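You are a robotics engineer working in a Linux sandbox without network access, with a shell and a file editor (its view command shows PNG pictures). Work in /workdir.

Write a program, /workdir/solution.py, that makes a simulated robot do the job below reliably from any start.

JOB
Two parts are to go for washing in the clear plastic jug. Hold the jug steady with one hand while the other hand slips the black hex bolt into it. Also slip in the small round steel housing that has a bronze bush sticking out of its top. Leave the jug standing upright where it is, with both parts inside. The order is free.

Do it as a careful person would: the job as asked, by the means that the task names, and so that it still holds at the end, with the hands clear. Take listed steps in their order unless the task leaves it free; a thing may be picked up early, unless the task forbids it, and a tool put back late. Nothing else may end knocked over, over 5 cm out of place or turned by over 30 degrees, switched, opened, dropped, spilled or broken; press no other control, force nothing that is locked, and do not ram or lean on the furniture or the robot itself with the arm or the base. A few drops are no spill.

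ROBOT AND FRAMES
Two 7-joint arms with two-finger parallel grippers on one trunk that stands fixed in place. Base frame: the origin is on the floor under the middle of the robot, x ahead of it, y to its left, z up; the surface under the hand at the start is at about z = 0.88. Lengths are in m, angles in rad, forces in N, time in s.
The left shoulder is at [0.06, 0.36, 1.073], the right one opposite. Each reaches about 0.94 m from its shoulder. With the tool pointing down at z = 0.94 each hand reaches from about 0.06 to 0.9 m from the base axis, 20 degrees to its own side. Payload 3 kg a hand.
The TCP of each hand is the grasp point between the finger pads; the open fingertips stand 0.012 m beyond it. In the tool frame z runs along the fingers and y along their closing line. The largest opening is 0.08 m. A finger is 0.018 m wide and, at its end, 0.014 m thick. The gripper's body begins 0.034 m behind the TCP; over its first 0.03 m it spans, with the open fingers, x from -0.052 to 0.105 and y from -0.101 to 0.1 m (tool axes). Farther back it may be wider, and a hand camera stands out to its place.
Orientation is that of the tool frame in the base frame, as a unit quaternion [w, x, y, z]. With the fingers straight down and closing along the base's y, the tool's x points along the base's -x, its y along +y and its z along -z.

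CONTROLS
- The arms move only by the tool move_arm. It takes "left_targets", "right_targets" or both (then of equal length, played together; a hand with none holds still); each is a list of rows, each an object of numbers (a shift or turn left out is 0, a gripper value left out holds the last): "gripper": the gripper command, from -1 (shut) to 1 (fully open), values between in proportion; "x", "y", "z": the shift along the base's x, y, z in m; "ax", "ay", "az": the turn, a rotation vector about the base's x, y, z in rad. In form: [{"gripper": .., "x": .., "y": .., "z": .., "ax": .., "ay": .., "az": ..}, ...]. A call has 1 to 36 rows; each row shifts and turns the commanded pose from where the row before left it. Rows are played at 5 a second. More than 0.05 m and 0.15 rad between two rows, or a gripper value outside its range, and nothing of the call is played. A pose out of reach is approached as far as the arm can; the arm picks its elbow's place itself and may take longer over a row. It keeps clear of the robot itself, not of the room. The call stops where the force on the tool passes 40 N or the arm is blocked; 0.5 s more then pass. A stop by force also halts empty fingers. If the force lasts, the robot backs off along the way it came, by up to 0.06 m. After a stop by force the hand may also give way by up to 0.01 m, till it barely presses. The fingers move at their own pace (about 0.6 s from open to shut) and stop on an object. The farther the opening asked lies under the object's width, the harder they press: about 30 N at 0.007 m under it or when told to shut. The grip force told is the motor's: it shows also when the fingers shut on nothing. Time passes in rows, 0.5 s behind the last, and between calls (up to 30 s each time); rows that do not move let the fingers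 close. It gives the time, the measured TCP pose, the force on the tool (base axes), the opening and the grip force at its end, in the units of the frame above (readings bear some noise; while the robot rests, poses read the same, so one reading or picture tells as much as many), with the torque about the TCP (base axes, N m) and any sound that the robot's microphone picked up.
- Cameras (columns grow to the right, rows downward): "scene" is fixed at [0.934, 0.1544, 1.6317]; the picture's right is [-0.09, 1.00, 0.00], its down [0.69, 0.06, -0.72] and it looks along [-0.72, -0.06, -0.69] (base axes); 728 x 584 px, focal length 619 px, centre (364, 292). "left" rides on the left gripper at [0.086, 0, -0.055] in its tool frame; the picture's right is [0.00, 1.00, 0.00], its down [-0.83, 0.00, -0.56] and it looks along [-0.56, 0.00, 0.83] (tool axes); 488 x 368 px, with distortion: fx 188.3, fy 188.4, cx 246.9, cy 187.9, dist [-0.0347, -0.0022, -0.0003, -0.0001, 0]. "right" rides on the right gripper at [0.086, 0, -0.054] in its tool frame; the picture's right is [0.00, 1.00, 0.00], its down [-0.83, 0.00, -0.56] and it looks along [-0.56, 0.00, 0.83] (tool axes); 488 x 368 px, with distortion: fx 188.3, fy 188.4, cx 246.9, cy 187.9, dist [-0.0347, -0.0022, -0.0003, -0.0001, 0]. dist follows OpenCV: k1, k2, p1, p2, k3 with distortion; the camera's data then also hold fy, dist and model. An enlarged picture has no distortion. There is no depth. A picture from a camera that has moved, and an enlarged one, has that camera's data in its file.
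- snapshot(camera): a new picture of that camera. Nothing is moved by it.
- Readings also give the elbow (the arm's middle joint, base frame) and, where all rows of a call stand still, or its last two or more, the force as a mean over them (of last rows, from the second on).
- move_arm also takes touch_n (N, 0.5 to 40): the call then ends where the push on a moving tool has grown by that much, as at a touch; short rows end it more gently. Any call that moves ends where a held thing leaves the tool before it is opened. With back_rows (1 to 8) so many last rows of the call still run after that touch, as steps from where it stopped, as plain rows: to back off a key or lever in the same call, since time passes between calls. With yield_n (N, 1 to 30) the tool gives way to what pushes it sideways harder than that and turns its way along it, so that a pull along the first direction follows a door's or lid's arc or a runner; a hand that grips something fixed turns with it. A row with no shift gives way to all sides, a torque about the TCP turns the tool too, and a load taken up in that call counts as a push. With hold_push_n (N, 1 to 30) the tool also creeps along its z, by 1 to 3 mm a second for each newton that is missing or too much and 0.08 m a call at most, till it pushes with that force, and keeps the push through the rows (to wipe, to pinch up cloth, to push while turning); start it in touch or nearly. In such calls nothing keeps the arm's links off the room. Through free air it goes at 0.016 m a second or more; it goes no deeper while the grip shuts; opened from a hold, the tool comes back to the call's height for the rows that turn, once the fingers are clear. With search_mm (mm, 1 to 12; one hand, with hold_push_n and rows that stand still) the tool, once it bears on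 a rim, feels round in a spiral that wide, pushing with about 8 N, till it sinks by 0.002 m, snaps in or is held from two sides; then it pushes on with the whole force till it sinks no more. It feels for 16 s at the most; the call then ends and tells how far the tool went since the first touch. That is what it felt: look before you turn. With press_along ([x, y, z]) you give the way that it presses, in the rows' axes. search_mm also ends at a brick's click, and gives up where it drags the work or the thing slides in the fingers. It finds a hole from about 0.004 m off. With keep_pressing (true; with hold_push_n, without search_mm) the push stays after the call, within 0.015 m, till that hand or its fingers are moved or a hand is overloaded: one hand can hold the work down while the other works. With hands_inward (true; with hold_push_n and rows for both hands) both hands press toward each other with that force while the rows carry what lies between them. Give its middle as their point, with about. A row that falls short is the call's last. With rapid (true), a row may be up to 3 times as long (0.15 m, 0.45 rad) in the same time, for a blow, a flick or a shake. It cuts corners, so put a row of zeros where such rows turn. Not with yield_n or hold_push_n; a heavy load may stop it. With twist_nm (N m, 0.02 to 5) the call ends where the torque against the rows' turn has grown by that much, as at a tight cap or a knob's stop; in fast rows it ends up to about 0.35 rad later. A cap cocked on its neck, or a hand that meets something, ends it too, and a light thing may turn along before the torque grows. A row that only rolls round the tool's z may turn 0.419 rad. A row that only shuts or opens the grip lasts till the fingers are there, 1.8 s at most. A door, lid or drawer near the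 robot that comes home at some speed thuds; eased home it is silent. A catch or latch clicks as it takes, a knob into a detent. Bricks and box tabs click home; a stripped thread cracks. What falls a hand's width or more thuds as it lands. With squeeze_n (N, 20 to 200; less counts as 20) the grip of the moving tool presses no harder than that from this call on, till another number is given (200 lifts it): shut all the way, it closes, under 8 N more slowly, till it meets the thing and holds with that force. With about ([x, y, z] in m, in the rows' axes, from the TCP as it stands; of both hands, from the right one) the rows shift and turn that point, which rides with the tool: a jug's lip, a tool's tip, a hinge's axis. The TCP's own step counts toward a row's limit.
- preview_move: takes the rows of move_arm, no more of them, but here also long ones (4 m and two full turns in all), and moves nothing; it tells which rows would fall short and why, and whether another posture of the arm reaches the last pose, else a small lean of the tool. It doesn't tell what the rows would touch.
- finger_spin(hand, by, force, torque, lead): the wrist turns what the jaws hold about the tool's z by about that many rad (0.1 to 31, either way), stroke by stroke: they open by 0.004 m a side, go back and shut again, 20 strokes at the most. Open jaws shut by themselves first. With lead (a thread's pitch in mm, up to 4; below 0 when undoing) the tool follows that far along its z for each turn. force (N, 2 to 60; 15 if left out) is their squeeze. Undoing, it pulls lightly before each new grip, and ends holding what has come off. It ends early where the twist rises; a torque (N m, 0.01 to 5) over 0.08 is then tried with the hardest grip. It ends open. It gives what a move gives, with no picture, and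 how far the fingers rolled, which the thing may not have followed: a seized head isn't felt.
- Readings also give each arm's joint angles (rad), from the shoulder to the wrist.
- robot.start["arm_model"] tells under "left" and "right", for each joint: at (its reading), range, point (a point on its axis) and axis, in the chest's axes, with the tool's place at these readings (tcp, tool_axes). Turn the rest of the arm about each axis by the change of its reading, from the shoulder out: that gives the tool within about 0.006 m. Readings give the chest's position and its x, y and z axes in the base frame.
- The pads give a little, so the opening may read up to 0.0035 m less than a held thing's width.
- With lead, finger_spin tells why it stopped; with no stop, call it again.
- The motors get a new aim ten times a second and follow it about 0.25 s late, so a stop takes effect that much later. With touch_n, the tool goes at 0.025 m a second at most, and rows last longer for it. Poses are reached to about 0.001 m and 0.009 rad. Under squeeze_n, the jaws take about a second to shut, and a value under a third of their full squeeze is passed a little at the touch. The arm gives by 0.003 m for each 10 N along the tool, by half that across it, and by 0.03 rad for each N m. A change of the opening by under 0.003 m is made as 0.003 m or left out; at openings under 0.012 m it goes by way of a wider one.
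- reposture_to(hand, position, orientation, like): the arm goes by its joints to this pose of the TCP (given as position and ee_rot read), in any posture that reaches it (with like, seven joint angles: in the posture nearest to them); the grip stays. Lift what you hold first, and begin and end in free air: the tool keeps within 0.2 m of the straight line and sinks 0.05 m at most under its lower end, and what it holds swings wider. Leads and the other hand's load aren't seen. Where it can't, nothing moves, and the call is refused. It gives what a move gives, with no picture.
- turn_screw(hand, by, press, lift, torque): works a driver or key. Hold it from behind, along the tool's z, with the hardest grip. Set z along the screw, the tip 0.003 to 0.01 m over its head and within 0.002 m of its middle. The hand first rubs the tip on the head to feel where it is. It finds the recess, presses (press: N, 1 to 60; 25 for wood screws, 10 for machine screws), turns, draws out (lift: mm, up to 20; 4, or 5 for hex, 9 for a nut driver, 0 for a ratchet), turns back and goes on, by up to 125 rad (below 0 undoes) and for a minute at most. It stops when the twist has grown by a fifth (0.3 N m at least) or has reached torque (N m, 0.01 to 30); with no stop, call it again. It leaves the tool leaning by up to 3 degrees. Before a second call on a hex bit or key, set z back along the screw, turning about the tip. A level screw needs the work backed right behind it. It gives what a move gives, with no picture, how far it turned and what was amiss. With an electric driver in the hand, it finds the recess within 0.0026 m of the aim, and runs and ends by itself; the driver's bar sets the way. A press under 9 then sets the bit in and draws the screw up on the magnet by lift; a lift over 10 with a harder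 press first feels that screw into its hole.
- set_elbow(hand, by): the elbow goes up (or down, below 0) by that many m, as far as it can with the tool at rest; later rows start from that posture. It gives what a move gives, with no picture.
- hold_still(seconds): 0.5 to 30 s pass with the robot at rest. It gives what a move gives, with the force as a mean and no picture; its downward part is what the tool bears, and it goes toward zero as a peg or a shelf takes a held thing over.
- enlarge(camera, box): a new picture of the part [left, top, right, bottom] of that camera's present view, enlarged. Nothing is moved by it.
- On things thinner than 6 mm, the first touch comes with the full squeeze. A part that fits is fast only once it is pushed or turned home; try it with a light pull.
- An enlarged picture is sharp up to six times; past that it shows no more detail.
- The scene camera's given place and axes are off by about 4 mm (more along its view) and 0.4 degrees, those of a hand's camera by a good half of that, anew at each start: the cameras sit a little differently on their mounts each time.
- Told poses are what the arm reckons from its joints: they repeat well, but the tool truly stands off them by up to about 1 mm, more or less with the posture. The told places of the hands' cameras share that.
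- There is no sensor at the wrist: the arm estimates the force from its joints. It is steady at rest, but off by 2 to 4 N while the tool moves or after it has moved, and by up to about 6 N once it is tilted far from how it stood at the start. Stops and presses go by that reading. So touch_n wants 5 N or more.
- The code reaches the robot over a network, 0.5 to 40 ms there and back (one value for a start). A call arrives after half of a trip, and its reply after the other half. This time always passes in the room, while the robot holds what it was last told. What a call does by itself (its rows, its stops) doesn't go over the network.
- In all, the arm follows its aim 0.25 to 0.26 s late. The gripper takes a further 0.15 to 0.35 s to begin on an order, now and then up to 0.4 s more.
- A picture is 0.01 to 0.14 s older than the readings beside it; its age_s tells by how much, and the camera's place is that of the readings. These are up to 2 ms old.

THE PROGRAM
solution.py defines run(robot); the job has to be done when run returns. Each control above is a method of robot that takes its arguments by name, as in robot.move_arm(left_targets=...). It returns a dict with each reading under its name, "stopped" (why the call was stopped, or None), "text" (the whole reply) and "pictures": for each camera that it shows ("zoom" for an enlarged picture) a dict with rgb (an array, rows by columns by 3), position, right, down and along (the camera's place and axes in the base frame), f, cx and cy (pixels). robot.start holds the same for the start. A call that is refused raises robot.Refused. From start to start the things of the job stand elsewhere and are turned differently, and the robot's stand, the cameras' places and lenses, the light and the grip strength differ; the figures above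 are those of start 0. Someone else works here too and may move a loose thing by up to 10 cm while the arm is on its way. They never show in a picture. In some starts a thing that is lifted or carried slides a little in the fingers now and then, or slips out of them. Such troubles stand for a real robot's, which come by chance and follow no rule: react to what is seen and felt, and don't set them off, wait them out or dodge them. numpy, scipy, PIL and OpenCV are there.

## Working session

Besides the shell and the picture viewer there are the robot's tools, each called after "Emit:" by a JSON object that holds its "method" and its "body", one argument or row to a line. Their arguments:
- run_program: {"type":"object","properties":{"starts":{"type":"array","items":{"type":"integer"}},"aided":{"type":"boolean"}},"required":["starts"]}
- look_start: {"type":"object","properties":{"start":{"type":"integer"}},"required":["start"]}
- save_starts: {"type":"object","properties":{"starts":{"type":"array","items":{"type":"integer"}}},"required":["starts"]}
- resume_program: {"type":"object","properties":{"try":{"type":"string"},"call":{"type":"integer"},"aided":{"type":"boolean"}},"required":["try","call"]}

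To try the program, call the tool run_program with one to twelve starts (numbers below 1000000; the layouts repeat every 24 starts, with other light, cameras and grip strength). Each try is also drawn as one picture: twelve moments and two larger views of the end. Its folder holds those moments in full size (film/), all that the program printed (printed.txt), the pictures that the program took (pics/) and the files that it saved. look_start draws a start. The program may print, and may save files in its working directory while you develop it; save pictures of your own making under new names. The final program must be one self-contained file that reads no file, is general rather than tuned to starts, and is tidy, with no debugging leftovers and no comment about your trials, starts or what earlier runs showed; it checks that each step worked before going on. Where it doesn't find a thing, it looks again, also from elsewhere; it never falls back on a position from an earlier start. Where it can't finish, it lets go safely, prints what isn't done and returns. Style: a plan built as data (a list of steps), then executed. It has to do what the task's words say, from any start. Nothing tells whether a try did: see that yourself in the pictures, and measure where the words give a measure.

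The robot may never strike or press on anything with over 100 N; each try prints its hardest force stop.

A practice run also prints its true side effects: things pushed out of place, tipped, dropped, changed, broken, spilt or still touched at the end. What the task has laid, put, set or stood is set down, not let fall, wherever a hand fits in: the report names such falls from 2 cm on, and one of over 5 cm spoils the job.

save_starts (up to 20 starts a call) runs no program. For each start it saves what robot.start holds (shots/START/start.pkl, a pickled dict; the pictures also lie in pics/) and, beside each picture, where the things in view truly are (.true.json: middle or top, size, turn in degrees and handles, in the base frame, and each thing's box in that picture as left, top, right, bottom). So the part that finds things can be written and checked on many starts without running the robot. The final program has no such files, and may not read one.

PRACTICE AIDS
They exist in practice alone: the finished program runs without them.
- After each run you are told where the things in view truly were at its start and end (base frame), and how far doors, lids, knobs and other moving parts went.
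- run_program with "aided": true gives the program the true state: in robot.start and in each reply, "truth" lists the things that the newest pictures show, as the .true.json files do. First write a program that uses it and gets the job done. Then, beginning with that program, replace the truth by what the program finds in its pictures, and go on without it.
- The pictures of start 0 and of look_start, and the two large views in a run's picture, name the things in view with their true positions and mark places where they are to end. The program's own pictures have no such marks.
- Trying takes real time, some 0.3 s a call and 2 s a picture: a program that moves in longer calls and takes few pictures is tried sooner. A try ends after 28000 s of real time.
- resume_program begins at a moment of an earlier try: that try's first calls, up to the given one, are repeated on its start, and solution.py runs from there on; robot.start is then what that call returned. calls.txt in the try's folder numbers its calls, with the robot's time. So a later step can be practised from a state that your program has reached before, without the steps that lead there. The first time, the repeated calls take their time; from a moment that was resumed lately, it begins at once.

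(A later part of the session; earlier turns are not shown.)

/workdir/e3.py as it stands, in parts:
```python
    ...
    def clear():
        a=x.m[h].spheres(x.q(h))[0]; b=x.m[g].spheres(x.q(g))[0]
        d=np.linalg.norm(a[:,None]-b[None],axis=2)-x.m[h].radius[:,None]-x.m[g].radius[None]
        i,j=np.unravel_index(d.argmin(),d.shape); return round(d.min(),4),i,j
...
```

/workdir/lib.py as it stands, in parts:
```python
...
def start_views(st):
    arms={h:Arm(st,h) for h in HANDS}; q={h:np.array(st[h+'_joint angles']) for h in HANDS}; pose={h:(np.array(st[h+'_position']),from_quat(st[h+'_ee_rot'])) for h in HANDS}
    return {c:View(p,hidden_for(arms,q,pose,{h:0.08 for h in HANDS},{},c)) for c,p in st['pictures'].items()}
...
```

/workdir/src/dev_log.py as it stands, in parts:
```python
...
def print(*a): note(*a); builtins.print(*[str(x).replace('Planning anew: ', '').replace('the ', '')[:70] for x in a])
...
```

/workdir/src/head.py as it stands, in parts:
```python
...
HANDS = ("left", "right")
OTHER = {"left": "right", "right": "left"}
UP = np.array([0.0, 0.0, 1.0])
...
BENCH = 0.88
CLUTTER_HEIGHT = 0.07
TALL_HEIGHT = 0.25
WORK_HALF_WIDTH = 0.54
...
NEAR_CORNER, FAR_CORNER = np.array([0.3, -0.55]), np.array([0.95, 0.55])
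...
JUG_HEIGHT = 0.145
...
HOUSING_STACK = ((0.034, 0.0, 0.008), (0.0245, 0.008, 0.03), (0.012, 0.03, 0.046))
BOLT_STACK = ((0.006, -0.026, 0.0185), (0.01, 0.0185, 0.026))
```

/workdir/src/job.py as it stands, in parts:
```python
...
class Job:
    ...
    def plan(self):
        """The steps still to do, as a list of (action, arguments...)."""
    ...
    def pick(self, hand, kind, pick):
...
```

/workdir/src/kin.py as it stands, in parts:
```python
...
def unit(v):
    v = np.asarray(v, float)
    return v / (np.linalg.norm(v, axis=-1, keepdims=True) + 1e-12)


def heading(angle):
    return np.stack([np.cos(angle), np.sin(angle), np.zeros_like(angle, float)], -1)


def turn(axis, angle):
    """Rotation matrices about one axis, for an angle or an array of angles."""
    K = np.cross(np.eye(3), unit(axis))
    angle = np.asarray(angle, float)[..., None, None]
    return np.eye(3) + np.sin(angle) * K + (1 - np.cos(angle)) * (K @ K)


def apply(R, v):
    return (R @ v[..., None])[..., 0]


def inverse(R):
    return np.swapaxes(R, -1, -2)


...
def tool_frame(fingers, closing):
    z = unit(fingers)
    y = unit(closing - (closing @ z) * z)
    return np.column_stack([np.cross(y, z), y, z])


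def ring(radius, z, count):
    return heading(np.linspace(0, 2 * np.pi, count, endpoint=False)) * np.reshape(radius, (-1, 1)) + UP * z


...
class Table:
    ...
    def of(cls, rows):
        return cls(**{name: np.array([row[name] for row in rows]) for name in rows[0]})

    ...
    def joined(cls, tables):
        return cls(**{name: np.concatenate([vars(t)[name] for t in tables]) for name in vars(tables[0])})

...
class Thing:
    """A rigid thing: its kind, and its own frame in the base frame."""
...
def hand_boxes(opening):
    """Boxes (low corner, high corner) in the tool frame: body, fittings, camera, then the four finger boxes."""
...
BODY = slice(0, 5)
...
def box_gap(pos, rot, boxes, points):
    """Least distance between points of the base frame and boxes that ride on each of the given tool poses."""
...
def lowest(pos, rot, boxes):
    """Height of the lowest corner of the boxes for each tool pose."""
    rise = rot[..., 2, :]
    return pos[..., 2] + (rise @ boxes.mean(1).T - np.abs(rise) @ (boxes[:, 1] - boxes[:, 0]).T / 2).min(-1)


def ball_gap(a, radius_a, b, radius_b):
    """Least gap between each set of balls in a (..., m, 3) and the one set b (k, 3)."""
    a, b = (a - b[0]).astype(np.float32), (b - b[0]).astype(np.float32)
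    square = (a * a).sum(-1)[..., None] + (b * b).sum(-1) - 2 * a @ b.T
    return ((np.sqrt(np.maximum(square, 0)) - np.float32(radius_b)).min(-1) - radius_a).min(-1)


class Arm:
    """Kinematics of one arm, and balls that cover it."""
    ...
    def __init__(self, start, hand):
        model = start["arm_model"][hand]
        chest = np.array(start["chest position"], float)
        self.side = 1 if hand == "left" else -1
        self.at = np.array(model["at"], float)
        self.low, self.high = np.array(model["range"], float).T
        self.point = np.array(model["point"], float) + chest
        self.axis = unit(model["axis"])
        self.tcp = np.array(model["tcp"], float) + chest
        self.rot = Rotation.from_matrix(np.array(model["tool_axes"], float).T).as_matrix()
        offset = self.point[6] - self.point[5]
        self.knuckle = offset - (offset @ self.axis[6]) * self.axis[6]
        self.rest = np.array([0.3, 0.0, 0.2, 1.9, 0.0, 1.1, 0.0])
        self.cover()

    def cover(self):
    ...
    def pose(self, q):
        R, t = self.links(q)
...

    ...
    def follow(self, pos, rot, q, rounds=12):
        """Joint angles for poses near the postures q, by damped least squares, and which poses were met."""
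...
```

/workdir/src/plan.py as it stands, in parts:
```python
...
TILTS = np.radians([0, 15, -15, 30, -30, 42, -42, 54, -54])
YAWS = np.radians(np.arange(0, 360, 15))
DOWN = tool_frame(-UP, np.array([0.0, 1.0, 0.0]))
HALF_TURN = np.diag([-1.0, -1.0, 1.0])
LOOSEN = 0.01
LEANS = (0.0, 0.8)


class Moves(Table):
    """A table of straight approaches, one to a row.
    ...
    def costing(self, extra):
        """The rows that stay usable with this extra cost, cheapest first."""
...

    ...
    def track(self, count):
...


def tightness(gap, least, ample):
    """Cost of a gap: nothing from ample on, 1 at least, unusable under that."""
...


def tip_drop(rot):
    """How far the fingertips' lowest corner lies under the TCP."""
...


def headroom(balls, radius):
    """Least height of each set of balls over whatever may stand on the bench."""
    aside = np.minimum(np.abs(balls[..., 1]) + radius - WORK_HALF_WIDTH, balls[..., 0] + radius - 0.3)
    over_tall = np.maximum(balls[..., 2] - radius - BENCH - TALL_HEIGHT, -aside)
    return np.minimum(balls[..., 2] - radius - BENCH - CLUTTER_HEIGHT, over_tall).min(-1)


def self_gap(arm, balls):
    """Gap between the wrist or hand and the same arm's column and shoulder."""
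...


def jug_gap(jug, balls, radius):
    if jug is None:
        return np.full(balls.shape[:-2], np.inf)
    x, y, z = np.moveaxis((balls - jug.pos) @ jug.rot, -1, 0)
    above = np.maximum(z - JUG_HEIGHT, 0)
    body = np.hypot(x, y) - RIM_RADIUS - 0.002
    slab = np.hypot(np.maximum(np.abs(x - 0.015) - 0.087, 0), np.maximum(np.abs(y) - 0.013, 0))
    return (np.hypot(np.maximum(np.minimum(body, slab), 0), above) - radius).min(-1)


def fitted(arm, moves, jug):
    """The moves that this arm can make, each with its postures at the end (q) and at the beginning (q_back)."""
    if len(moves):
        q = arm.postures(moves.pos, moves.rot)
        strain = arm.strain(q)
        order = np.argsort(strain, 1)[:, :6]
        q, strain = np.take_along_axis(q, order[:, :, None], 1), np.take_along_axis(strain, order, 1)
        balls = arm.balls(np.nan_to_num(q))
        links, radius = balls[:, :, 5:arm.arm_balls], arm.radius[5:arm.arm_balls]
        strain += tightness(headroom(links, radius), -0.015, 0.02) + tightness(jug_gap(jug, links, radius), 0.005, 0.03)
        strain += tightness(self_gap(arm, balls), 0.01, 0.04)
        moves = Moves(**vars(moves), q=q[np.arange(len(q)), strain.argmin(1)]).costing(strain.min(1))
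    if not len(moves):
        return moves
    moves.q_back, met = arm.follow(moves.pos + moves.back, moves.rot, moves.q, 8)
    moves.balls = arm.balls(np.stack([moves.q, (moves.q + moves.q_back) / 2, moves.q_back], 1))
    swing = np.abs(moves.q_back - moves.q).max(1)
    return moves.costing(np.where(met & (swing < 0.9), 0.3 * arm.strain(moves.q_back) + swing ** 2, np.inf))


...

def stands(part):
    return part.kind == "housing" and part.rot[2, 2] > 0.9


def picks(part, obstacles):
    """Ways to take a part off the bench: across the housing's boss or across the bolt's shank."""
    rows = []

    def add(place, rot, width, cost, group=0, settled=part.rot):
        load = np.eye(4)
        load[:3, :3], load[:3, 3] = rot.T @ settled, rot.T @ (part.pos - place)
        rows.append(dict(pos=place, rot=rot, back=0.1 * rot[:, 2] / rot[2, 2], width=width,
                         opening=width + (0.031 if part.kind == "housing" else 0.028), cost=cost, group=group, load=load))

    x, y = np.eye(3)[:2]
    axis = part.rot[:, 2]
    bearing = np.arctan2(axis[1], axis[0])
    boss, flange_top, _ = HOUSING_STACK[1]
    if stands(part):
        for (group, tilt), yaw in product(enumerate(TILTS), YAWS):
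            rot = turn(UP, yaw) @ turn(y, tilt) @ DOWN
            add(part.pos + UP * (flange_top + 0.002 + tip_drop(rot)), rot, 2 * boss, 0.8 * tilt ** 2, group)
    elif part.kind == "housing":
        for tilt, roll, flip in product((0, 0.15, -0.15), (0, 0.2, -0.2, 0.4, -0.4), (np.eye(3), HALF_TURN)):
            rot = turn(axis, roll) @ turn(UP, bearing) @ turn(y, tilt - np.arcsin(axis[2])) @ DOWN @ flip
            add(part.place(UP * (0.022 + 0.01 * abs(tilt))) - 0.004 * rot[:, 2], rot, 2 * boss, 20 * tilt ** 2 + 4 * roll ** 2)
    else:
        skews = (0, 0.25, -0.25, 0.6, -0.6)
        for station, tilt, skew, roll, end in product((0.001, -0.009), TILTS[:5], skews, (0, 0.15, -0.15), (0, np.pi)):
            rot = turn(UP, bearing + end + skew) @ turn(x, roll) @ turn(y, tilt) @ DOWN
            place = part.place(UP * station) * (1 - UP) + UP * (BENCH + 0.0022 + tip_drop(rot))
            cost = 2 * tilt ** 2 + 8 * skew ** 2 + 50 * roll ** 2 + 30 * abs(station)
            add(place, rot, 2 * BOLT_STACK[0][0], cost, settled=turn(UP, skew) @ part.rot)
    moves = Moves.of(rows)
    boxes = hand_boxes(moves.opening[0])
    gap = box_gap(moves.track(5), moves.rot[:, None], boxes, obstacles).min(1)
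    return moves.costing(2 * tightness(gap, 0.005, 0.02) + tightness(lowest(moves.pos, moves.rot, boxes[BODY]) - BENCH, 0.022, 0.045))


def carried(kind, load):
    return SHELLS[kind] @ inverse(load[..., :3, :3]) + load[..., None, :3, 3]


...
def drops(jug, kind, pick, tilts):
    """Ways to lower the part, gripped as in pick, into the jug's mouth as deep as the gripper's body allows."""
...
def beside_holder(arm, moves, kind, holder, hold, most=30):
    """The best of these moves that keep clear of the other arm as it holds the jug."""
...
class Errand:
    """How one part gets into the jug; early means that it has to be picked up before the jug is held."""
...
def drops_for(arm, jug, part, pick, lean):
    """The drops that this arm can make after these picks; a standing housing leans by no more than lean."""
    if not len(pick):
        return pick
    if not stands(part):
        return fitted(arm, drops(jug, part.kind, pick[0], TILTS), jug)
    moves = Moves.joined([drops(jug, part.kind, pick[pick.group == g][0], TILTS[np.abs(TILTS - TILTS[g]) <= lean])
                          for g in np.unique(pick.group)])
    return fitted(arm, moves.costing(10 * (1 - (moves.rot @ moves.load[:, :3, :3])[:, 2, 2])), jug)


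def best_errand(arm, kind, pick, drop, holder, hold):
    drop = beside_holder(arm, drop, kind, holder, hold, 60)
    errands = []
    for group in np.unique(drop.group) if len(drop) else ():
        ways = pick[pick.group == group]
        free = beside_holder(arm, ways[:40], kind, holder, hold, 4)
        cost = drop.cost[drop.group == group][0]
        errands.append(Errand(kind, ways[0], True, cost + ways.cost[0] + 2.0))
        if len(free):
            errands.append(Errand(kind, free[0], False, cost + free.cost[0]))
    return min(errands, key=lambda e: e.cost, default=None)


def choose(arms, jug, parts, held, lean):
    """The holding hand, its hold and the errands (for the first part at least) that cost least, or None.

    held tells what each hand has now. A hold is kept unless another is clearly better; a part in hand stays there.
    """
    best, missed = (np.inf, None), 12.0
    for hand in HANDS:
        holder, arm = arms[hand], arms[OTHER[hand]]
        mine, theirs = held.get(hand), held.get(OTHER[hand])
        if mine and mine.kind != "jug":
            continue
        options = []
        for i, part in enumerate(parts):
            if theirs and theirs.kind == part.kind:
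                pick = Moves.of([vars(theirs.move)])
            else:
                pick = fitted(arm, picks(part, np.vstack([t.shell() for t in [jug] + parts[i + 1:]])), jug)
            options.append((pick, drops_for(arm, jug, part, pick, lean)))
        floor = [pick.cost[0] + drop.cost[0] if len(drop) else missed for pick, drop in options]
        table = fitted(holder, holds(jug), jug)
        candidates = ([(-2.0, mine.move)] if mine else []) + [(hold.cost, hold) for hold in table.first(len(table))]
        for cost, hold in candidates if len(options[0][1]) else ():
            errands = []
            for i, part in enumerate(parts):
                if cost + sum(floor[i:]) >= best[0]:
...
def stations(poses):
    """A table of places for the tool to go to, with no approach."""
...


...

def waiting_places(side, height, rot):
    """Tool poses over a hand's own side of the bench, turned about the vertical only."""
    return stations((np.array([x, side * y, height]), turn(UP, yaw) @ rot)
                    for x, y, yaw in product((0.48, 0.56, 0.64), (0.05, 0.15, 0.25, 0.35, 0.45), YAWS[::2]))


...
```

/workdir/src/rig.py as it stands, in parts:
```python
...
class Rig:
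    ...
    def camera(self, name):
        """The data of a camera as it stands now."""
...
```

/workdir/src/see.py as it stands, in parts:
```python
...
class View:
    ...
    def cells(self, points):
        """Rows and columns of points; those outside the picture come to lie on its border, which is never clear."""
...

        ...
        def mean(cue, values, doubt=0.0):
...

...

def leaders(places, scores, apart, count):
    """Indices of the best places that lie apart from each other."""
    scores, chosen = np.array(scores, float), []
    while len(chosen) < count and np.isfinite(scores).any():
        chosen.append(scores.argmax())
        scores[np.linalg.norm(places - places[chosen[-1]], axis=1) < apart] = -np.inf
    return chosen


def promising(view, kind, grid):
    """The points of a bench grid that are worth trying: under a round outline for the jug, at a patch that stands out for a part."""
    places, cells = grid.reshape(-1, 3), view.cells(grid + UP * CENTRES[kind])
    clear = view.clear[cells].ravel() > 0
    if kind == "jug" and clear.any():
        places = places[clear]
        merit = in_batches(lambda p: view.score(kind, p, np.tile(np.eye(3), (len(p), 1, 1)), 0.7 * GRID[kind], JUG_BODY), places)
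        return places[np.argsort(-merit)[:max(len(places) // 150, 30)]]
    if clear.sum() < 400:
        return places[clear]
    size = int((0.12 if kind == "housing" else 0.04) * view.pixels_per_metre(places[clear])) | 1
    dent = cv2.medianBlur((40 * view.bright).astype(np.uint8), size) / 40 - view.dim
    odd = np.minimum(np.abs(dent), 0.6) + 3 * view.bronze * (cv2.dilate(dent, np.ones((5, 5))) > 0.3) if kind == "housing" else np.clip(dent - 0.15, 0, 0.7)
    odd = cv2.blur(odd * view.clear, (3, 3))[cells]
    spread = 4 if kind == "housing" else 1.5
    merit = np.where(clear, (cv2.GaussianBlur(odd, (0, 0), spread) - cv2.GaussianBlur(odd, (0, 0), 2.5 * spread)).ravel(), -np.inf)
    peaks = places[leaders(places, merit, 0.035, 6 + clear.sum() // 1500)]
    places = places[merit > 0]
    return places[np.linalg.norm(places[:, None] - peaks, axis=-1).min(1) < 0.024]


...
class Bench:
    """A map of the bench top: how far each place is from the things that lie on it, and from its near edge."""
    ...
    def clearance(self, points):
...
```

```bash
cd /workdir && export OMP_NUM_THREADS=1 OPENBLAS_NUM_THREADS=1 && cp -r src /tmp/src_before_B && python3 - <<'E'
s=open('src/plan.py').read()
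def rep(a,b,n=1):
    global s
    assert s.count(a)>=1,a
    s=s.replace(a,b)
rep("LEANS = (0.0, 0.8)\n","LEANS = (0.3, 0.8)\nEARLY_COST = {\"housing\": 4.0, \"bolt\": 2.0}\n")
rep('''def headroom(balls, radius):
    """Least height of each set of balls over whatever may stand on the bench."""
    aside = np.minimum(np.abs(balls[..., 1]) + radius - WORK_HALF_WIDTH, balls[..., 0] + radius - 0.3)
    over_tall = np.maximum(balls[..., 2] - radius - BENCH - TALL_HEIGHT, -aside)
    return np.minimum(balls[..., 2] - radius - BENCH - CLUTTER_HEIGHT, over_tall).min(-1)
''','''def headroom(balls, radius, bench=None):
    """Least height of each set of balls over whatever may stand on the bench. Where a map shows bare bench, less will do."""
    height = balls[..., 2] - radius - BENCH
    room = height - CLUTTER_HEIGHT
    if bench:
        room = np.maximum(room, np.minimum(height + 0.018, bench.clearance(balls) - radius + 0.03))
    aside = np.minimum(np.abs(balls[..., 1]) + radius - WORK_HALF_WIDTH, balls[..., 0] + radius - NEAR_CORNER[0])
    return np.minimum(room, np.maximum(height - TALL_HEIGHT, -aside)).min(-1)


def joint_distance(a, b):
    return np.linalg.norm((a - b) * np.array([2, 2, 1.5, 1.5, 1, 1, 0.5]), axis=-1)
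''')
rep('''    if jug is None:
        return np.full(balls.shape[:-2], np.inf)
''','''    """Gap between each set of balls and the jug, which may stand anywhere as long as it has not been found."""
    if jug is None:
        return (balls[..., 2] - radius - BENCH - JUG_HEIGHT).min(-1)
''')
rep('''    """The moves that this arm can make, each with its postures at the end (q) and at the beginning (q_back)."""
    if len(moves):
''','''    """The moves that this arm can make, each with its postures at the end (q) and at the beginning (q_back).

    Moves like those in which the arm has had a mishap cost more.
    """
    if len(moves):
        for pos, rot in arm.mishaps:
            unlike = ((moves.pos - pos) ** 2).sum(1) / 0.025 ** 2 + ((moves.rot - rot) ** 2).sum((1, 2)) / 0.6 ** 2
            moves = moves.costing(2 * np.exp(-unlike))
''')
a=s.index("def stands(part)"); b=s.index("def carried(")
s=s[:a]+'''def stands(part):
    """Whether this is the housing on its flange or on its head."""
    return part.kind == "housing" and abs(part.rot[2, 2]) > 0.9


def housing_grips(part):
    """Grips as (place, orientation, width, cost, group): across the boss, across the flange, or from face to face."""
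    y, axis = np.eye(3)[1], part.rot[:, 2]
    (flange, _, step), (boss, _, shoulder), _ = HOUSING_STACK
    if stands(part):
        for (group, tilt), yaw in product(enumerate(TILTS), YAWS):
            rot = turn(UP, yaw) @ turn(y, tilt) @ DOWN
            if axis[2] > 0:
                yield part.pos + UP * (step + 0.003 + tip_drop(rot)), rot, 2 * boss, 0.8 * tilt ** 2, group
            else:
                yield part.place(UP * step / 2) - 0.003 * rot[:, 2], rot, 2 * flange, 0.8 * tilt ** 2, group
        return
    square = turn(UP, np.arctan2(axis[1], axis[0])) @ turn(y, -np.arcsin(axis[2])) @ DOWN
    for flip in (np.eye(3), HALF_TURN):
        for tilt, roll in product((0, 0.15, -0.15), (0, 0.2, -0.2, 0.4, -0.4)):
            rot = turn(axis, roll) @ square @ turn(y, tilt) @ flip
            yield part.place(UP * (0.022 + 0.01 * abs(tilt))) - 0.004 * rot[:, 2], rot, 2 * boss, 20 * tilt ** 2 + 4 * roll ** 2, 0
        for roll in TILTS:
            rot = turn(axis, roll) @ square @ turn(UP, np.pi / 2) @ flip
            yield part.place(UP * shoulder / 2) - 0.0255 * rot[:, 2], rot, shoulder, 1.5 + roll ** 2, 1
        for tilt, roll in product(TILTS, (0, 0.25, -0.25)):
            rot = turn(axis, roll) @ square @ turn(y, tilt) @ flip
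            yield part.place(UP * step / 2) - 0.006 * rot[:, 2], rot, 2 * flange, 3 + tilt ** 2 + 8 * roll ** 2, 2


def bolt_grips(part):
    """Grips across the shank, as for the housing; the fingers turn the bolt square to them as they shut."""
    x, y = np.eye(3)[:2]
    bearing, skews = np.arctan2(part.rot[1, 2], part.rot[0, 2]), (0, 0.25, -0.25, 0.6, -0.6)
    for station, tilt, skew, roll, end in product((0.001, -0.009), TILTS[:5], skews, (0, 0.15, -0.15), (0, np.pi)):
        rot = turn(UP, bearing + end + skew) @ turn(x, roll) @ turn(y, tilt) @ DOWN
        place = part.place(UP * station) * (1 - UP) + UP * (BENCH + 0.0022 + tip_drop(rot))
        yield place, rot, 2 * BOLT_STACK[0][0], 2 * tilt ** 2 + 8 * skew ** 2 + 50 * roll ** 2 + 30 * abs(station), 0


def picks(part, obstacles, bench):
    """Ways to take a part off the bench, with the fingers clear of the obstacles and, if they can be, of other things."""
    rows = []
    for pos, rot, width, cost, group in housing_grips(part) if part.kind == "housing" else bolt_grips(part):
        skew = np.arcsin(np.sign(part.rot[:, 2] @ rot[:, 0]) * unit(rot[:, 1] * (1 - UP)) @ part.rot[:, 2]) if part.kind == "bolt" else 0
        load = np.eye(4)
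        load[:3, :3], load[:3, 3] = rot.T @ turn(UP, skew) @ part.rot, rot.T @ (part.pos - pos)
        if rot[2, 2] < -0.5:
            rows.append(dict(pos=pos, rot=rot, back=0.1 * rot[:, 2] / rot[2, 2], width=width,
                             opening=min(width + 0.03, 0.08), cost=cost, group=group, load=load))
    table, tables = Moves.of(rows), []
    for opening in np.unique(table.opening):
        moves, boxes = table[table.opening == opening], hand_boxes(opening)
        gap = box_gap(moves.track(5), moves.rot[:, None], boxes, obstacles).min(1)
        cost = 2 * tightness(gap, 0.005, 0.02) + tightness(lowest(moves.pos, moves.rot, boxes[BODY]) - BENCH, 0.022, 0.045)
        cost += np.where(lowest(moves.pos, moves.rot, boxes) > BENCH + 0.001, 0, np.inf)
        if part.kind == "housing":
            fingers = boxes[5:].mean(1) @ inverse(moves.rot) + moves.pos[:, None]
            cost += np.clip(1 - bench.clearance(fingers) / 0.018, 0, 1).sum(1)
        tables.append(moves.costing(cost))
    return Moves.joined(tables).costing(0)


'''+s[b:]
rep('''    if not stands(part):
        return fitted(arm, drops(jug, part.kind, pick[0], TILTS), jug)
    moves = Moves.joined([drops(jug, part.kind, pick[pick.group == g][0], TILTS[np.abs(TILTS - TILTS[g]) <= lean])
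                          for g in np.unique(pick.group)])
    return fitted(arm, moves.costing(10 * (1 - (moves.rot @ moves.load[:, :3, :3])[:, 2, 2])), jug)
''','''    tilts = {g: TILTS[np.abs(TILTS - TILTS[g]) <= lean] if stands(part) else TILTS for g in np.unique(pick.group)}
    moves = Moves.joined([drops(jug, part.kind, pick[pick.group == g][0], tilts[g]) for g in tilts])
    return fitted(arm, moves.costing(stands(part) * 10 * (1 - np.abs((moves.rot @ moves.load[:, :3, :3])[:, 2, 2]))), jug)
''')
rep('''        ways = pick[pick.group == group]
        free = beside_holder(arm, ways[:40], kind, holder, hold, 4)
        cost = drop.cost[drop.group == group][0]
        errands.append(Errand(kind, ways[0], True, cost + ways.cost[0] + 2.0))
''','''        ways, end = pick[pick.group == group], drop[drop.group == group][0]
        ways = ways.costing(0.15 * np.abs(ways.q - end.q)[:, 4:].sum(1))
        free = beside_holder(arm, ways[:40], kind, holder, hold, 4)
        errands.append(Errand(kind, ways[0], True, end.cost + ways.cost[0] + EARLY_COST[kind]))
''')
rep("errands.append(Errand(kind, free[0], False, cost + free.cost[0]))","errands.append(Errand(kind, free[0], False, end.cost + free.cost[0]))")
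rep("def choose(arms, jug, parts, held, lean):","def choose(arms, jug, parts, bench, held, lean):")
rep("for t in [jug] + parts[i + 1:]])), jug)","for t in [jug] + parts[i + 1:]]), bench), jug)")
rep("best, missed = (np.inf, None), 12.0","best, missed = (np.inf, None), 14.0")
a=s.index("def waiting_places(")
s=s[:a]+'''def waiting_places(side):
    """Tool poses high over a hand's own side of the bench."""
    return stations((np.array([x, side * y, BENCH + 0.36]), turn(UP, yaw) @ DOWN)
                    for x, y, yaw in product((0.48, 0.56, 0.64), (0.05, 0.15, 0.25, 0.35, 0.45), YAWS[::2]))


# ---------------------------------------------------------------- ways through free air

CARRY_HEIGHTS = (0.032, CLUTTER_HEIGHT + 0.042)


def underside(pos, rot, load):
    """The point under the middle of a load that is level with its lowest point, for each tool pose."""
    points = load @ inverse(rot) + pos[..., None, :]
    return points.mean(-2) * (1 - UP) + UP * points[..., 2:].min(-2)


class Airspace:
    """Joint paths for one arm that keep clear of the bench, the jug, the other arm and itself.

    A load is carried low and over bare bench where that can be done, as a fall does least harm there.
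    """

    MARGIN = 0.03

    def __init__(self, arm, other, other_q, jug, bench, load=None):
        self.arm, self.jug, self.bench, self.load = arm, jug, bench, load
        self.theirs = other.balls(other_q), other.radius
        self.rng = np.random.default_rng(len(arm.mishaps))

    def gap(self, q):
        balls, radius = self.arm.balls(q), self.arm.radius
        gap = self_gap(self.arm, balls)
        if self.load is not None:
            pos, rot = self.arm.pose(q)
            points = self.load @ inverse(rot) + pos[..., None, :]
            balls, radius = np.concatenate([balls, points], -2), np.r_[radius, np.full(len(self.load), 0.008)]
        balls, radius = balls[..., 5:, :], radius[5:]
        gap = np.minimum(gap, headroom(balls, radius, self.load is not None and self.bench))
        return np.minimum(gap, np.minimum(ball_gap(balls, radius, *self.theirs), jug_gap(self.jug, balls, radius)))

    def harm(self, points):
        """What a fall of the load from these places would cost: more from higher up, near other things and near the edge."""
        height = np.maximum(points[..., 2] - BENCH, 0.02)
        from_jug = np.linalg.norm((points - self.jug.pos)[..., :2], axis=-1) if self.jug else np.inf
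        from_edge = points[..., 0] - self.bench.edge
        room = np.minimum(np.minimum(self.bench.clearance(points), from_edge), from_jug - 0.08)
        crowded = np.clip(1 - (room - 0.035) / (0.02 + 0.4 * height), 0, 1)
        return np.where(from_jug < 0.03, 1, 20 * height * (1 + 2 * crowded)) + np.clip(0.03 - from_edge, 0, 0.03) * 500

    def parking(self, pos, rot):
        """Tool poses, turned about the vertical only, in which the load hangs where a fall would do little harm."""
        xs, ys = np.arange(self.bench.edge + 0.05, 0.8, 0.04), np.arange(-0.48, 0.49, 0.04)
        spots = np.stack(np.meshgrid(xs, ys, BENCH + np.array(CARRY_HEIGHTS)), -1).reshape(-1, 3)
        spots = spots[(self.bench.clearance(spots) > 0.04) | (spots[:, 2] > BENCH + CLUTTER_HEIGHT)]
        costs = 0.4 * self.harm(spots) + 1.5 * np.linalg.norm(spots - pos, axis=1)
        chosen, rots = leaders(spots, -costs, 0.075, 70), turn(UP, YAWS[::2]) @ rot
        offsets = underside(np.zeros((len(rots), 3)), rots, self.load)
        places = stations((spots[i] - offset, R) for i in chosen for offset, R in zip(offsets, rots))
        return places.costing(np.repeat(costs[chosen], len(rots)))

    def carrying_postures(self, ends, count):
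        """Postures around the way between the two ends in which the load hangs as it does there, each at several heights."""
        end_pos, end_rot = self.arm.pose(ends)
        first, last = underside(end_pos, end_rot, self.load)
        along = np.clip(self.rng.uniform(-0.1, 1.1, (8 * count, 1)), 0, 1)
        spots = (first + along * (last - first) + self.rng.normal(0, 0.1, (8 * count, 3))) * (1 - UP) + UP * (BENCH + 0.1)
        chosen = leaders(spots, -self.harm(spots) - self.rng.uniform(0, 3, len(spots)), 0.02, count)
        spots, along = np.vstack([spots[chosen], first, last]), np.vstack([along[chosen], 0, 1])
        along[:-2] = np.clip(along[:-2] + self.rng.normal(0, 0.3, (len(chosen), 1)), 0, 1)
        seeds = ends[0] + along * (ends[1] - ends[0])
        rot = self.arm.pose(seeds)[1]
        for _ in range(3):
            upward = apply(rot, unit(end_rot[0, 2] + along * (end_rot[1, 2] - end_rot[0, 2])))
            rot = Rotation.from_rotvec(np.cross(upward, UP)).as_matrix() @ rot
        pos = spots * (1 - UP) - underside(np.zeros_like(spots), rot, self.load)
        levels = [BENCH + height for height in CARRY_HEIGHTS] + [z for z in (first[2], last[2]) if z > BENCH + JUG_HEIGHT]
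        return np.vstack([q[met] for q, met in (self.arm.follow(pos + UP * z, rot, seeds) for z in levels)])

    def scattered_postures(self, ends, count, spread):
        """Postures above the two ends and around the straight way between them."""
        end_pos, end_rot = self.arm.pose(ends)
        q = ends[0] + np.clip(self.rng.uniform(-0.2, 1.2, (count, 1)), 0, 1) * (ends[1] - ends[0])
        q += self.rng.normal(0, spread, (count, 7)) * self.rng.uniform(0.3, 1, (count, 1))
        raised = [self.arm.follow(end_pos + UP * rise, end_rot, ends)[0] for rise in (0.05, 0.1, 0.16)]
        return np.vstack(raised + [np.clip(q, self.arm.low + 0.1, self.arm.high - 0.1)])

    def effort(self, track, joint_way):
        """The cost of legs, each given by points of the load's track (..., n, 3) and by how far the joints go."""
        length = np.linalg.norm(np.diff(track, axis=-2), axis=-1).sum(-1)
        return (0.06 + length + 0.03 * joint_way) * (0.5 + self.harm(track).mean(-1))

    def path(self, start, goal):
        """Postures that lead from start to goal, or None. The margin narrows toward an end that is itself tight."""
        ends, loaded = np.array([start, goal]), self.load is not None
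        end_gaps = self.gap(ends)
        end_pos, end_rot = self.arm.pose(ends)

        def free(q):
            pos, rot = self.arm.pose(q)
            away = np.linalg.norm(pos[:, None] - end_pos, axis=-1) + 0.05 * np.linalg.norm(q[:, None] - ends, axis=-1)
            ok = (self.gap(q) >= np.minimum(self.MARGIN, (end_gaps - 0.003 + 0.12 * away).min(1))) & (q[:, 3] > 0.5)
            return ok & (rot[:, 2, 2] < end_rot[:, 2, 2].max() + 0.25) if loaded else ok

        def leg_cost(a, b):
            q = np.linspace(a, b, int(np.abs(b - a).max() / 0.04) + 3)
            if not free(q).all():
                return np.inf
            return self.effort(underside(*self.arm.pose(q), self.load), joint_distance(a, b)) if loaded else joint_distance(a, b) + 0.4

        if not loaded and np.isfinite(leg_cost(start, goal)):
            return [goal]
        for count, spread in ((300, 0.25), (900, 0.6)):
            nodes = self.scattered_postures(ends, count, spread)
            nodes = nodes[free(nodes)][:60 if loaded and spread < 0.5 else 160]
            if loaded:
                level = self.carrying_postures(ends, 70)
                nodes = np.vstack([level[free(level)], nodes])
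            nodes = np.vstack([ends, nodes])
            costs = joint_distance(nodes[:, None], nodes)
            if loaded:
                spots = underside(*self.arm.pose(nodes), self.load)
                costs = self.effort(np.linspace(spots[:, None], spots, 7, axis=2), costs) * (1 + 0.05 * costs ** 2)
            route = cheapest_route(costs + 0.4 * (not loaded), lambda a, b: leg_cost(nodes[a], nodes[b]))
            if route:
                return list(nodes[route[1:]])
        return None


def cheapest_route(guesses, true_cost):
    """The cheapest route from node 0 to node 1, or None; a leg's true cost is asked for only once a best route takes it."""
    costs, known = guesses.copy(), set()
    for _ in range(500):
        distance, before = dijkstra(costs, indices=0, return_predecessors=True)
        if not np.isfinite(distance[1]):
            return None
        route = [1]
        while route[0]:
            route.insert(0, before[route[0]])
        unknown = [leg for leg in zip(route, route[1:]) if leg not in known]
        if not unknown:
            return route
        for a, b in unknown:
            costs[a, b] = costs[b, a] = max(true_cost(a, b), costs[a, b])
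            known |= {(a, b), (b, a)}
    return None
'''
open('src/plan.py','w').write(s)
k=open('src/kin.py').read()
k=k.replace("        self.cover()\n","        self.mishaps = []\n        self.cover()\n")
v=open('src/see.py').read()
a=v.index("def leaders("); b=v.index("def promising(")
k=k.replace("def ring(",v[a:b]+"def ring(",1); v=v[:a]+v[b:]
open('src/kin.py','w').write(k); open('src/see.py','w').write(v)
E
cat > offl.py <<'E'
import pickle,time,json,sys
if 'View' not in globals(): exec(open('/workdir/lib.py').read())
def true_things(th):
    o={}
    for t in th:
        if t['name']=='measuring jug':
            a=np.radians(t['yaw']); c=np.array(t['centre'])-0.015*heading(a); c[2]=BENCH; o['jug']=Thing('jug',c,turn(UP,a))
        if t['name']=='bush housing': o['housing']=Thing('housing',np.array(t['centre'])-0.015*UP,np.eye(3))
        if t['name']=='hex bolt':
            ax=turn(UP,np.radians(t['yaw']-90))@np.array([0.9976,0,0.07]); o['bolt']=Thing('bolt',np.array(t['centre']),tool_frame(ax,UP))
    return o
def load(s):
    st=pickle.load(open(f'/workdir/shots/{s}/start.pkl','rb')); th=[]
    for c in ['scene','left','right']: th+=json.load(open(f'/workdir/shots/{s}/pics/000_{c}.true.json'))['things']
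    return st,true_things(th)
def describe(arms,T,res):
    if res is None: return 'NONE'
    hand,hold,er=res; j=T['jug']
    s=f"{hand} w{hold.width:.3f} c{hold.cost:.1f}"
    for e in er: s+=f" | {e.kind} g{e.pick.group} early{int(e.early)} c{e.cost:.1f} pc{e.pick.cost:.1f}"
    return s
def setup(s):
    st,T=load(s); return st,T,{h:Arm(st,h) for h in HANDS},Bench(start_views(st).values(),T.values())
def chosen(arms,T,bench): return next(filter(None,(choose(arms,T['jug'],[T['housing'],T['bolt']],bench,{},l) for l in LEANS)),None)
if __name__=='__main__':
    for s in map(int,sys.argv[1:]):
        st,T,arms,bench=setup(s); t=time.time()
        print(s,describe(arms,T,chosen(arms,T,bench)),f'{time.time()-t:.0f}s',flush=True)
E
(python3 offl.py $(seq 0 11) > /tmp/h.txt &  python3 offl.py $(seq 12 23) > /tmp/b.txt; wait); cat /tmp/h.txt /tmp/b.txt
```

```text
0 left w0.022 c0.6 | housing g0 early0 c1.1 pc0.3 | bolt g0 early0 c0.7 pc0.3 5s
1 left w0.022 c0.3 | housing g0 early1 c5.3 pc0.3 | bolt g0 early1 c3.0 pc0.4 3s
2 left w0.022 c0.2 | housing g2 early0 c2.2 pc0.8 | bolt g0 early1 c3.2 pc0.3 4s
3 right w0.003 c3.4 | housing g2 early0 c2.4 pc0.5 | bolt g0 early0 c2.2 pc1.4 3s
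4 right w0.022 c0.7 | housing g1 early0 c1.3 pc0.3 | bolt g0 early0 c0.8 pc0.5 6s
5 right w0.022 c0.6 | housing g0 early0 c0.9 pc0.1 | bolt g0 early0 c0.4 pc0.1 5s
6 right w0.022 c1.1 | housing g2 early0 c2.2 pc0.4 | bolt g0 early0 c3.6 pc2.9 3s
7 left w0.022 c0.4 | housing g0 early1 c5.1 pc0.3 | bolt g0 early1 c2.8 pc0.3 4s
8 right w0.003 c3.0 | housing g2 early0 c2.6 pc0.6 | bolt g0 early0 c1.3 pc0.3 6s
9 right w0.022 c0.2 | housing g2 early0 c1.6 pc0.5 | bolt g0 early0 c4.1 pc3.6 7s
10 left w0.022 c0.4 | housing g1 early0 c3.2 pc1.9 | bolt g0 early1 c2.9 pc0.4 3s
11 right w0.003 c2.7 | housing g2 early0 c2.6 pc0.8 | bolt g0 early0 c1.2 pc0.3 5s
12 left w0.022 c0.6 | housing g0 early1 c5.4 pc0.6 | bolt g0 early1 c2.9 pc0.4 3s
13 left w0.022 c0.4 | housing g0 early1 c5.1 pc0.3 | bolt g0 early1 c2.9 pc0.4 3s
14 left w0.022 c0.2 | housing g2 early0 c1.3 pc0.3 | bolt g0 early1 c3.4 pc1.1 5s
15 left w0.022 c0.9 | housing g3 early0 c2.7 pc1.7 | bolt g0 early1 c2.8 pc0.4 4s
16 right w0.022 c1.0 | housing g2 early0 c2.1 pc0.3 | bolt g0 early0 c2.8 pc2.1 3s
17 right w0.022 c0.6 | housing g2 early0 c1.4 pc0.3 | bolt g0 early0 c1.0 pc0.5 6s
18 left w0.022 c0.5 | housing g0 early1 c5.3 pc0.3 | bolt g0 early1 c3.0 pc0.3 3s
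19 left w0.022 c0.3 | housing g1 early1 c5.4 pc0.2 | bolt g0 early0 c0.9 pc0.3 6s
20 right w0.022 c0.6 | housing g0 early0 c1.2 pc0.2 | bolt g0 early0 c0.8 pc0.5 5s
21 right w0.003 c2.6 | housing g0 early0 c2.6 pc0.3 | bolt g0 early0 c1.2 pc0.3 6s
22 right w0.022 c0.3 | housing g2 early0 c1.4 pc0.4 | bolt g0 early1 c3.5 pc1.0 5s
23 left w0.003 c2.9 | housing g0 early1 c7.5 pc0.3 | bolt g0 early1 c3.7 pc0.4 2s
```

```bash
cd /workdir && export OMP_NUM_THREADS=1 OPENBLAS_NUM_THREADS=1 && cat > /tmp/e.py <<'E'
exec(open('/workdir/offl.py').read().split("if __name__")[0])
for s in map(int,sys.argv[1:]):
    st,T,arms,bench=setup(s); t=time.time()
    EARLY_COST['housing']=10
    print(s,describe(arms,T,choose(arms,T['jug'],[T['housing'],T['bolt']],bench,{},0.8)),f'{time.time()-t:.0f}s',flush=True)
E
(python3 /tmp/e.py 1 7 12 13 > /tmp/h.txt &  python3 /tmp/e.py 18 19 23 > /tmp/b.txt; wait); cat /tmp/h.txt /tmp/b.txt
cat > tcarry.py <<'E'
exec(open('/workdir/offl.py').read().split("if __name__")[0])
G=np.stack(np.meshgrid(np.arange(0.3,0.95,0.0025),np.arange(-0.55,0.55,0.0025),BENCH,indexing='ij'),-1)[:,:,0]
ims=[]
for s in map(int,sys.argv[2:]):
    st,T,arms,bench=setup(s); hand,hold,er=chosen(arms,T,bench); arm=arms[OTHER[hand]]; e=er[0]; pick=e.pick; jug=T['jug']
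    V=start_views(st); im=np.zeros(G.shape)
    for c in ('right','left','scene'):
        v=V[c]; r,k=v.cells(G); im=np.where(v.clear[r,k][...,None]>0,v.camera['rgb'][r,k],im)
    im=np.ascontiguousarray(im); ld=carried('housing',pick.load); t=time.time()
    q=arm.follow(pick.pos+0.32*pick.back,pick.rot,pick.q)[0]; goals=[]; txt=f'{s} {hand}'
    if e.early:
        rest=fitted(arms[hand],waiting_places(arms[hand].side),jug); rest=rest.costing(-10*np.abs(rest.pos[:,1]))[0].q
        sp=Airspace(arm,arms[hand],rest,jug,bench,ld); pl=fitted(arm,sp.parking(*arm.pose(q)),jug)
        gap=np.min([ball_gap(pl.balls[:,0],arm.radius,b,arms[hand].radius) for b in arms[hand].balls(np.array([rest,hold.q,hold.q_back]))],0)
        pl=pl.costing(4*tightness(gap,0.03,0.2)+tightness(sp.gap(pl.q),0.02,0.03)+0.15*joint_distance(pl.q,q)); goals.append((sp,pl[0].q))
    ways=beside_holder(arm,drops_for(arm,jug,T['housing'],Moves.of([vars(pick)]),0.8),'housing',arms[hand],hold)
    ways=ways.costing(0.15*joint_distance(ways.q_back,goals[0][1] if goals else q))
    goals.append((Airspace(arm,arms[hand],hold.q,jug,bench,ld),ways[0].q_back))
    for sp,g in goals:
        p=sp.path(q,g)
        if p is None: txt+=' NONE'; break
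        txt+=f' {len(p)}'
        for b in p:
            U=underside(*arm.pose(np.linspace(q,b,25)),ld); q=b
            for u in U: cv2.circle(im,(int((u[1]+0.55)/0.0025),int((u[0]-0.3)/0.0025)),2,(0,255,0) if u[2]<BENCH+0.05 else (255,255,0) if u[2]<BENCH+0.125 else (255,0,0),-1)
            cv2.circle(im,(int((u[1]+0.55)/0.0025),int((u[0]-0.3)/0.0025)),4,(0,0,255),1)
    cv2.putText(im,txt+f' {time.time()-t:.1f}s',(2,250),0,0.6,(0,255,255),2); ims.append(cv2.resize(im,None,fx=0.78,fy=0.78,interpolation=cv2.INTER_AREA))
M=np.vstack([np.hstack(ims[i:i+4]) for i in range(0,len(ims),4)]); cv2.imwrite(sys.argv[1],np.clip(M,0,255).astype(np.uint8)[...,::-1])
E
(python3 tcarry.py /tmp/c1.png $(seq 0 11) &  python3 tcarry.py /tmp/c2.png $(seq 12 23); wait); python3 -c "
import cv2,numpy as np; cv2.imwrite('/tmp/z.png',np.vstack([cv2.imread('/tmp/c1.png'),cv2.imread('/tmp/c2.png')]))"
```

```text
1 right w0.022 c0.2 | housing g3 early0 c3.7 pc0.9 | bolt g0 early0 c2.0 pc0.5 5s
7 right w0.022 c1.1 | housing g3 early0 c4.3 pc0.9 | bolt g0 early0 c3.5 pc1.6 6s
12 left w0.022 c0.6 | housing g0 early1 c11.4 pc0.6 | bolt g0 early1 c2.9 pc0.4 6s
13 left w0.022 c0.4 | housing g0 early1 c11.1 pc0.3 | bolt g0 early1 c2.9 pc0.4 5s
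18 left w0.022 c0.6 | housing g3 early0 c6.1 pc3.5 | bolt g0 early1 c3.7 pc0.4 5s
19 right w0.003 c3.2 | housing g2 early0 c2.2 pc0.4 | bolt g0 early0 c1.9 pc0.9 9s
23 left w0.003 c2.9 | housing g0 early1 c13.5 pc0.3 | bolt g0 early1 c3.7 pc0.4 4s
```

View /tmp/z.png

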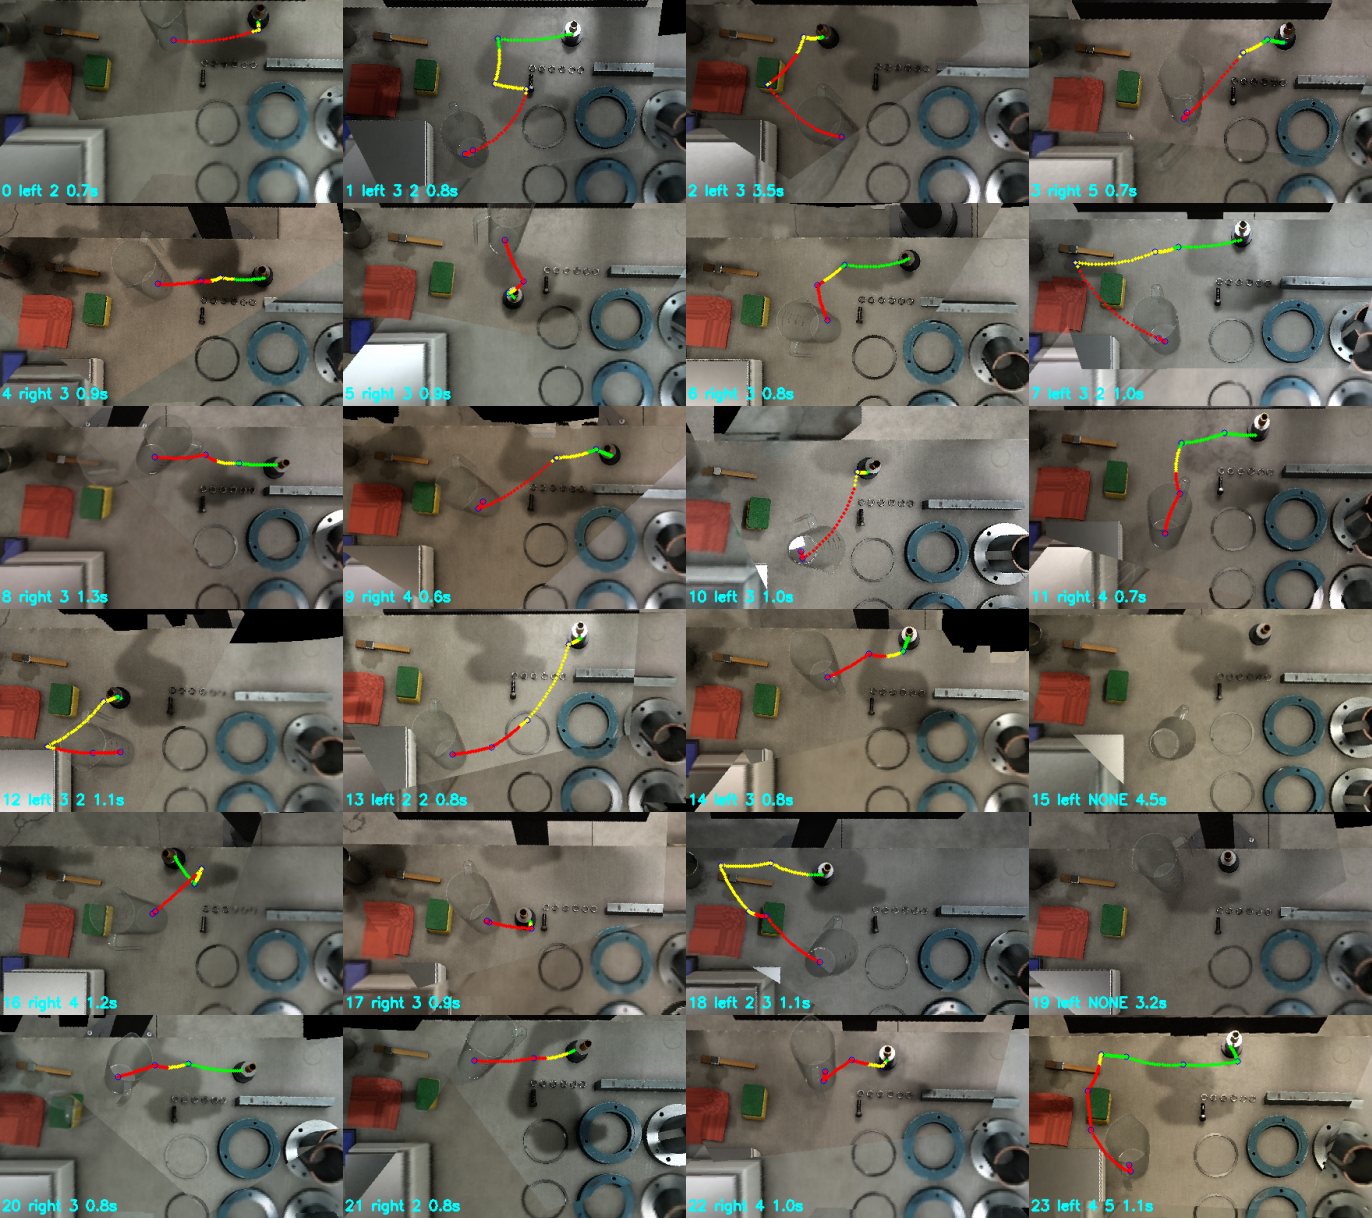

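```bash
cd /workdir && export OMP_NUM_THREADS=1 OPENBLAS_NUM_THREADS=1 && cat > /tmp/e.py <<'E'
exec(open('/workdir/offl.py').read().split("if __name__")[0])
np.set_printoptions(precision=2,suppress=True,linewidth=150)
for s in (15,19):
    st,T,arms,bench=setup(s); hand,hold,er=chosen(arms,T,bench); arm=arms[OTHER[hand]]; e=er[0]; pick=e.pick; jug=T['jug']
    ld=carried('housing',pick.load); q=arm.follow(pick.pos+0.32*pick.back,pick.rot,pick.q)[0]
    print(s,'pick',pick.pos,pick.rot[:,2],q,'hold',hold.pos,hold.q)
    if e.early:
        rest=fitted(arms[hand],waiting_places(arms[hand].side),jug); rest=rest.costing(-10*np.abs(rest.pos[:,1]))[0].q
        sp=Airspace(arm,arms[hand],rest,jug,bench,ld); pl=fitted(arm,sp.parking(*arm.pose(q)),jug)
        gap=np.min([ball_gap(pl.balls[:,0],arm.radius,b,arms[hand].radius) for b in arms[hand].balls(np.array([rest,hold.q,hold.q_back]))],0)
        pl=pl.costing(4*tightness(gap,0.03,0.2)+tightness(sp.gap(pl.q),0.02,0.03)+0.15*joint_distance(pl.q,q))
    else:
        sp=Airspace(arm,arms[hand],hold.q,jug,bench,ld); pl=beside_holder(arm,drops_for(arm,jug,T['housing'],Moves.of([vars(pick)]),0.8),'housing',arms[hand],hold)
    print('start gap',sp.gap(q[None]), [sp.gap(arm.follow(pick.pos+0.32*pick.back+UP*h,pick.rot,pick.q)[0][None]).round(3)[0] for h in (0.02,0.05,0.1,0.15)])
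    for m in pl.first(4):
        p=sp.path(q,m.q_back); print(m.pos,m.q_back,round(m.cost,1),sp.gap(m.q_back[None]),p and len(p))
E
python3 /tmp/e.py
```

```text
15 pick [0.38 0.18 0.91] [ 0.5  -0.   -0.87] [ 0.92  0.33  0.23  2.05 -0.88  0.74 -1.34] hold [ 0.64 -0.09  0.99] [-0.23  0.75  0.96  1.79 -2.33  0.36 -1.32]
start gap [0.01] [np.float64(0.013), np.float64(0.017), np.float64(0.005), np.float64(-0.001)]
[ 0.73 -0.13  1.03] [0.17 0.52 0.03 1.29 0.51 1.39 1.4 ] 1.0 [0.05] None
[ 0.73 -0.12  1.04] [0.19 0.52 0.03 1.3  0.52 1.38 1.41] 1.0 [0.04] None
[ 0.73 -0.13  1.03] [0.03 0.67 0.26 1.05 0.34 1.58 1.27] 1.0 [0.05] None
[ 0.73 -0.12  1.04] [0.03 0.65 0.28 1.09 0.34 1.56 1.28] 1.0 [0.04] None
19 pick [0.46 0.09 0.9 ] [-0.22 -0.13 -0.97] [ 0.47  0.49  0.4   1.75 -0.11  1.19  0.38] hold [ 0.46 -0.03  0.99] [ 0.26 -0.01  0.5   2.52 -0.11  0.11  0.13]
start gap [0.04] [np.float64(0.043), np.float64(0.044), np.float64(0.06), np.float64(0.071)]
[ 0.75 -0.16  0.94] [0.1  0.72 0.16 1.36 0.16 1.15 1.21] 1.1 [0.03] None
[ 0.75 -0.16  0.94] [0.22 0.63 0.01 1.52 0.31 0.95 1.63] 1.1 [0.04] None
[ 0.75 -0.16  0.94] [ 0.27  0.73  0.1   1.34 -0.34  1.19 -1.08] 1.4 [0.04] 4
[ 0.75 -0.16  0.94] [ 0.34  0.64 -0.01  1.51 -0.31  0.96 -1.59] 1.4 [0.04] None
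```

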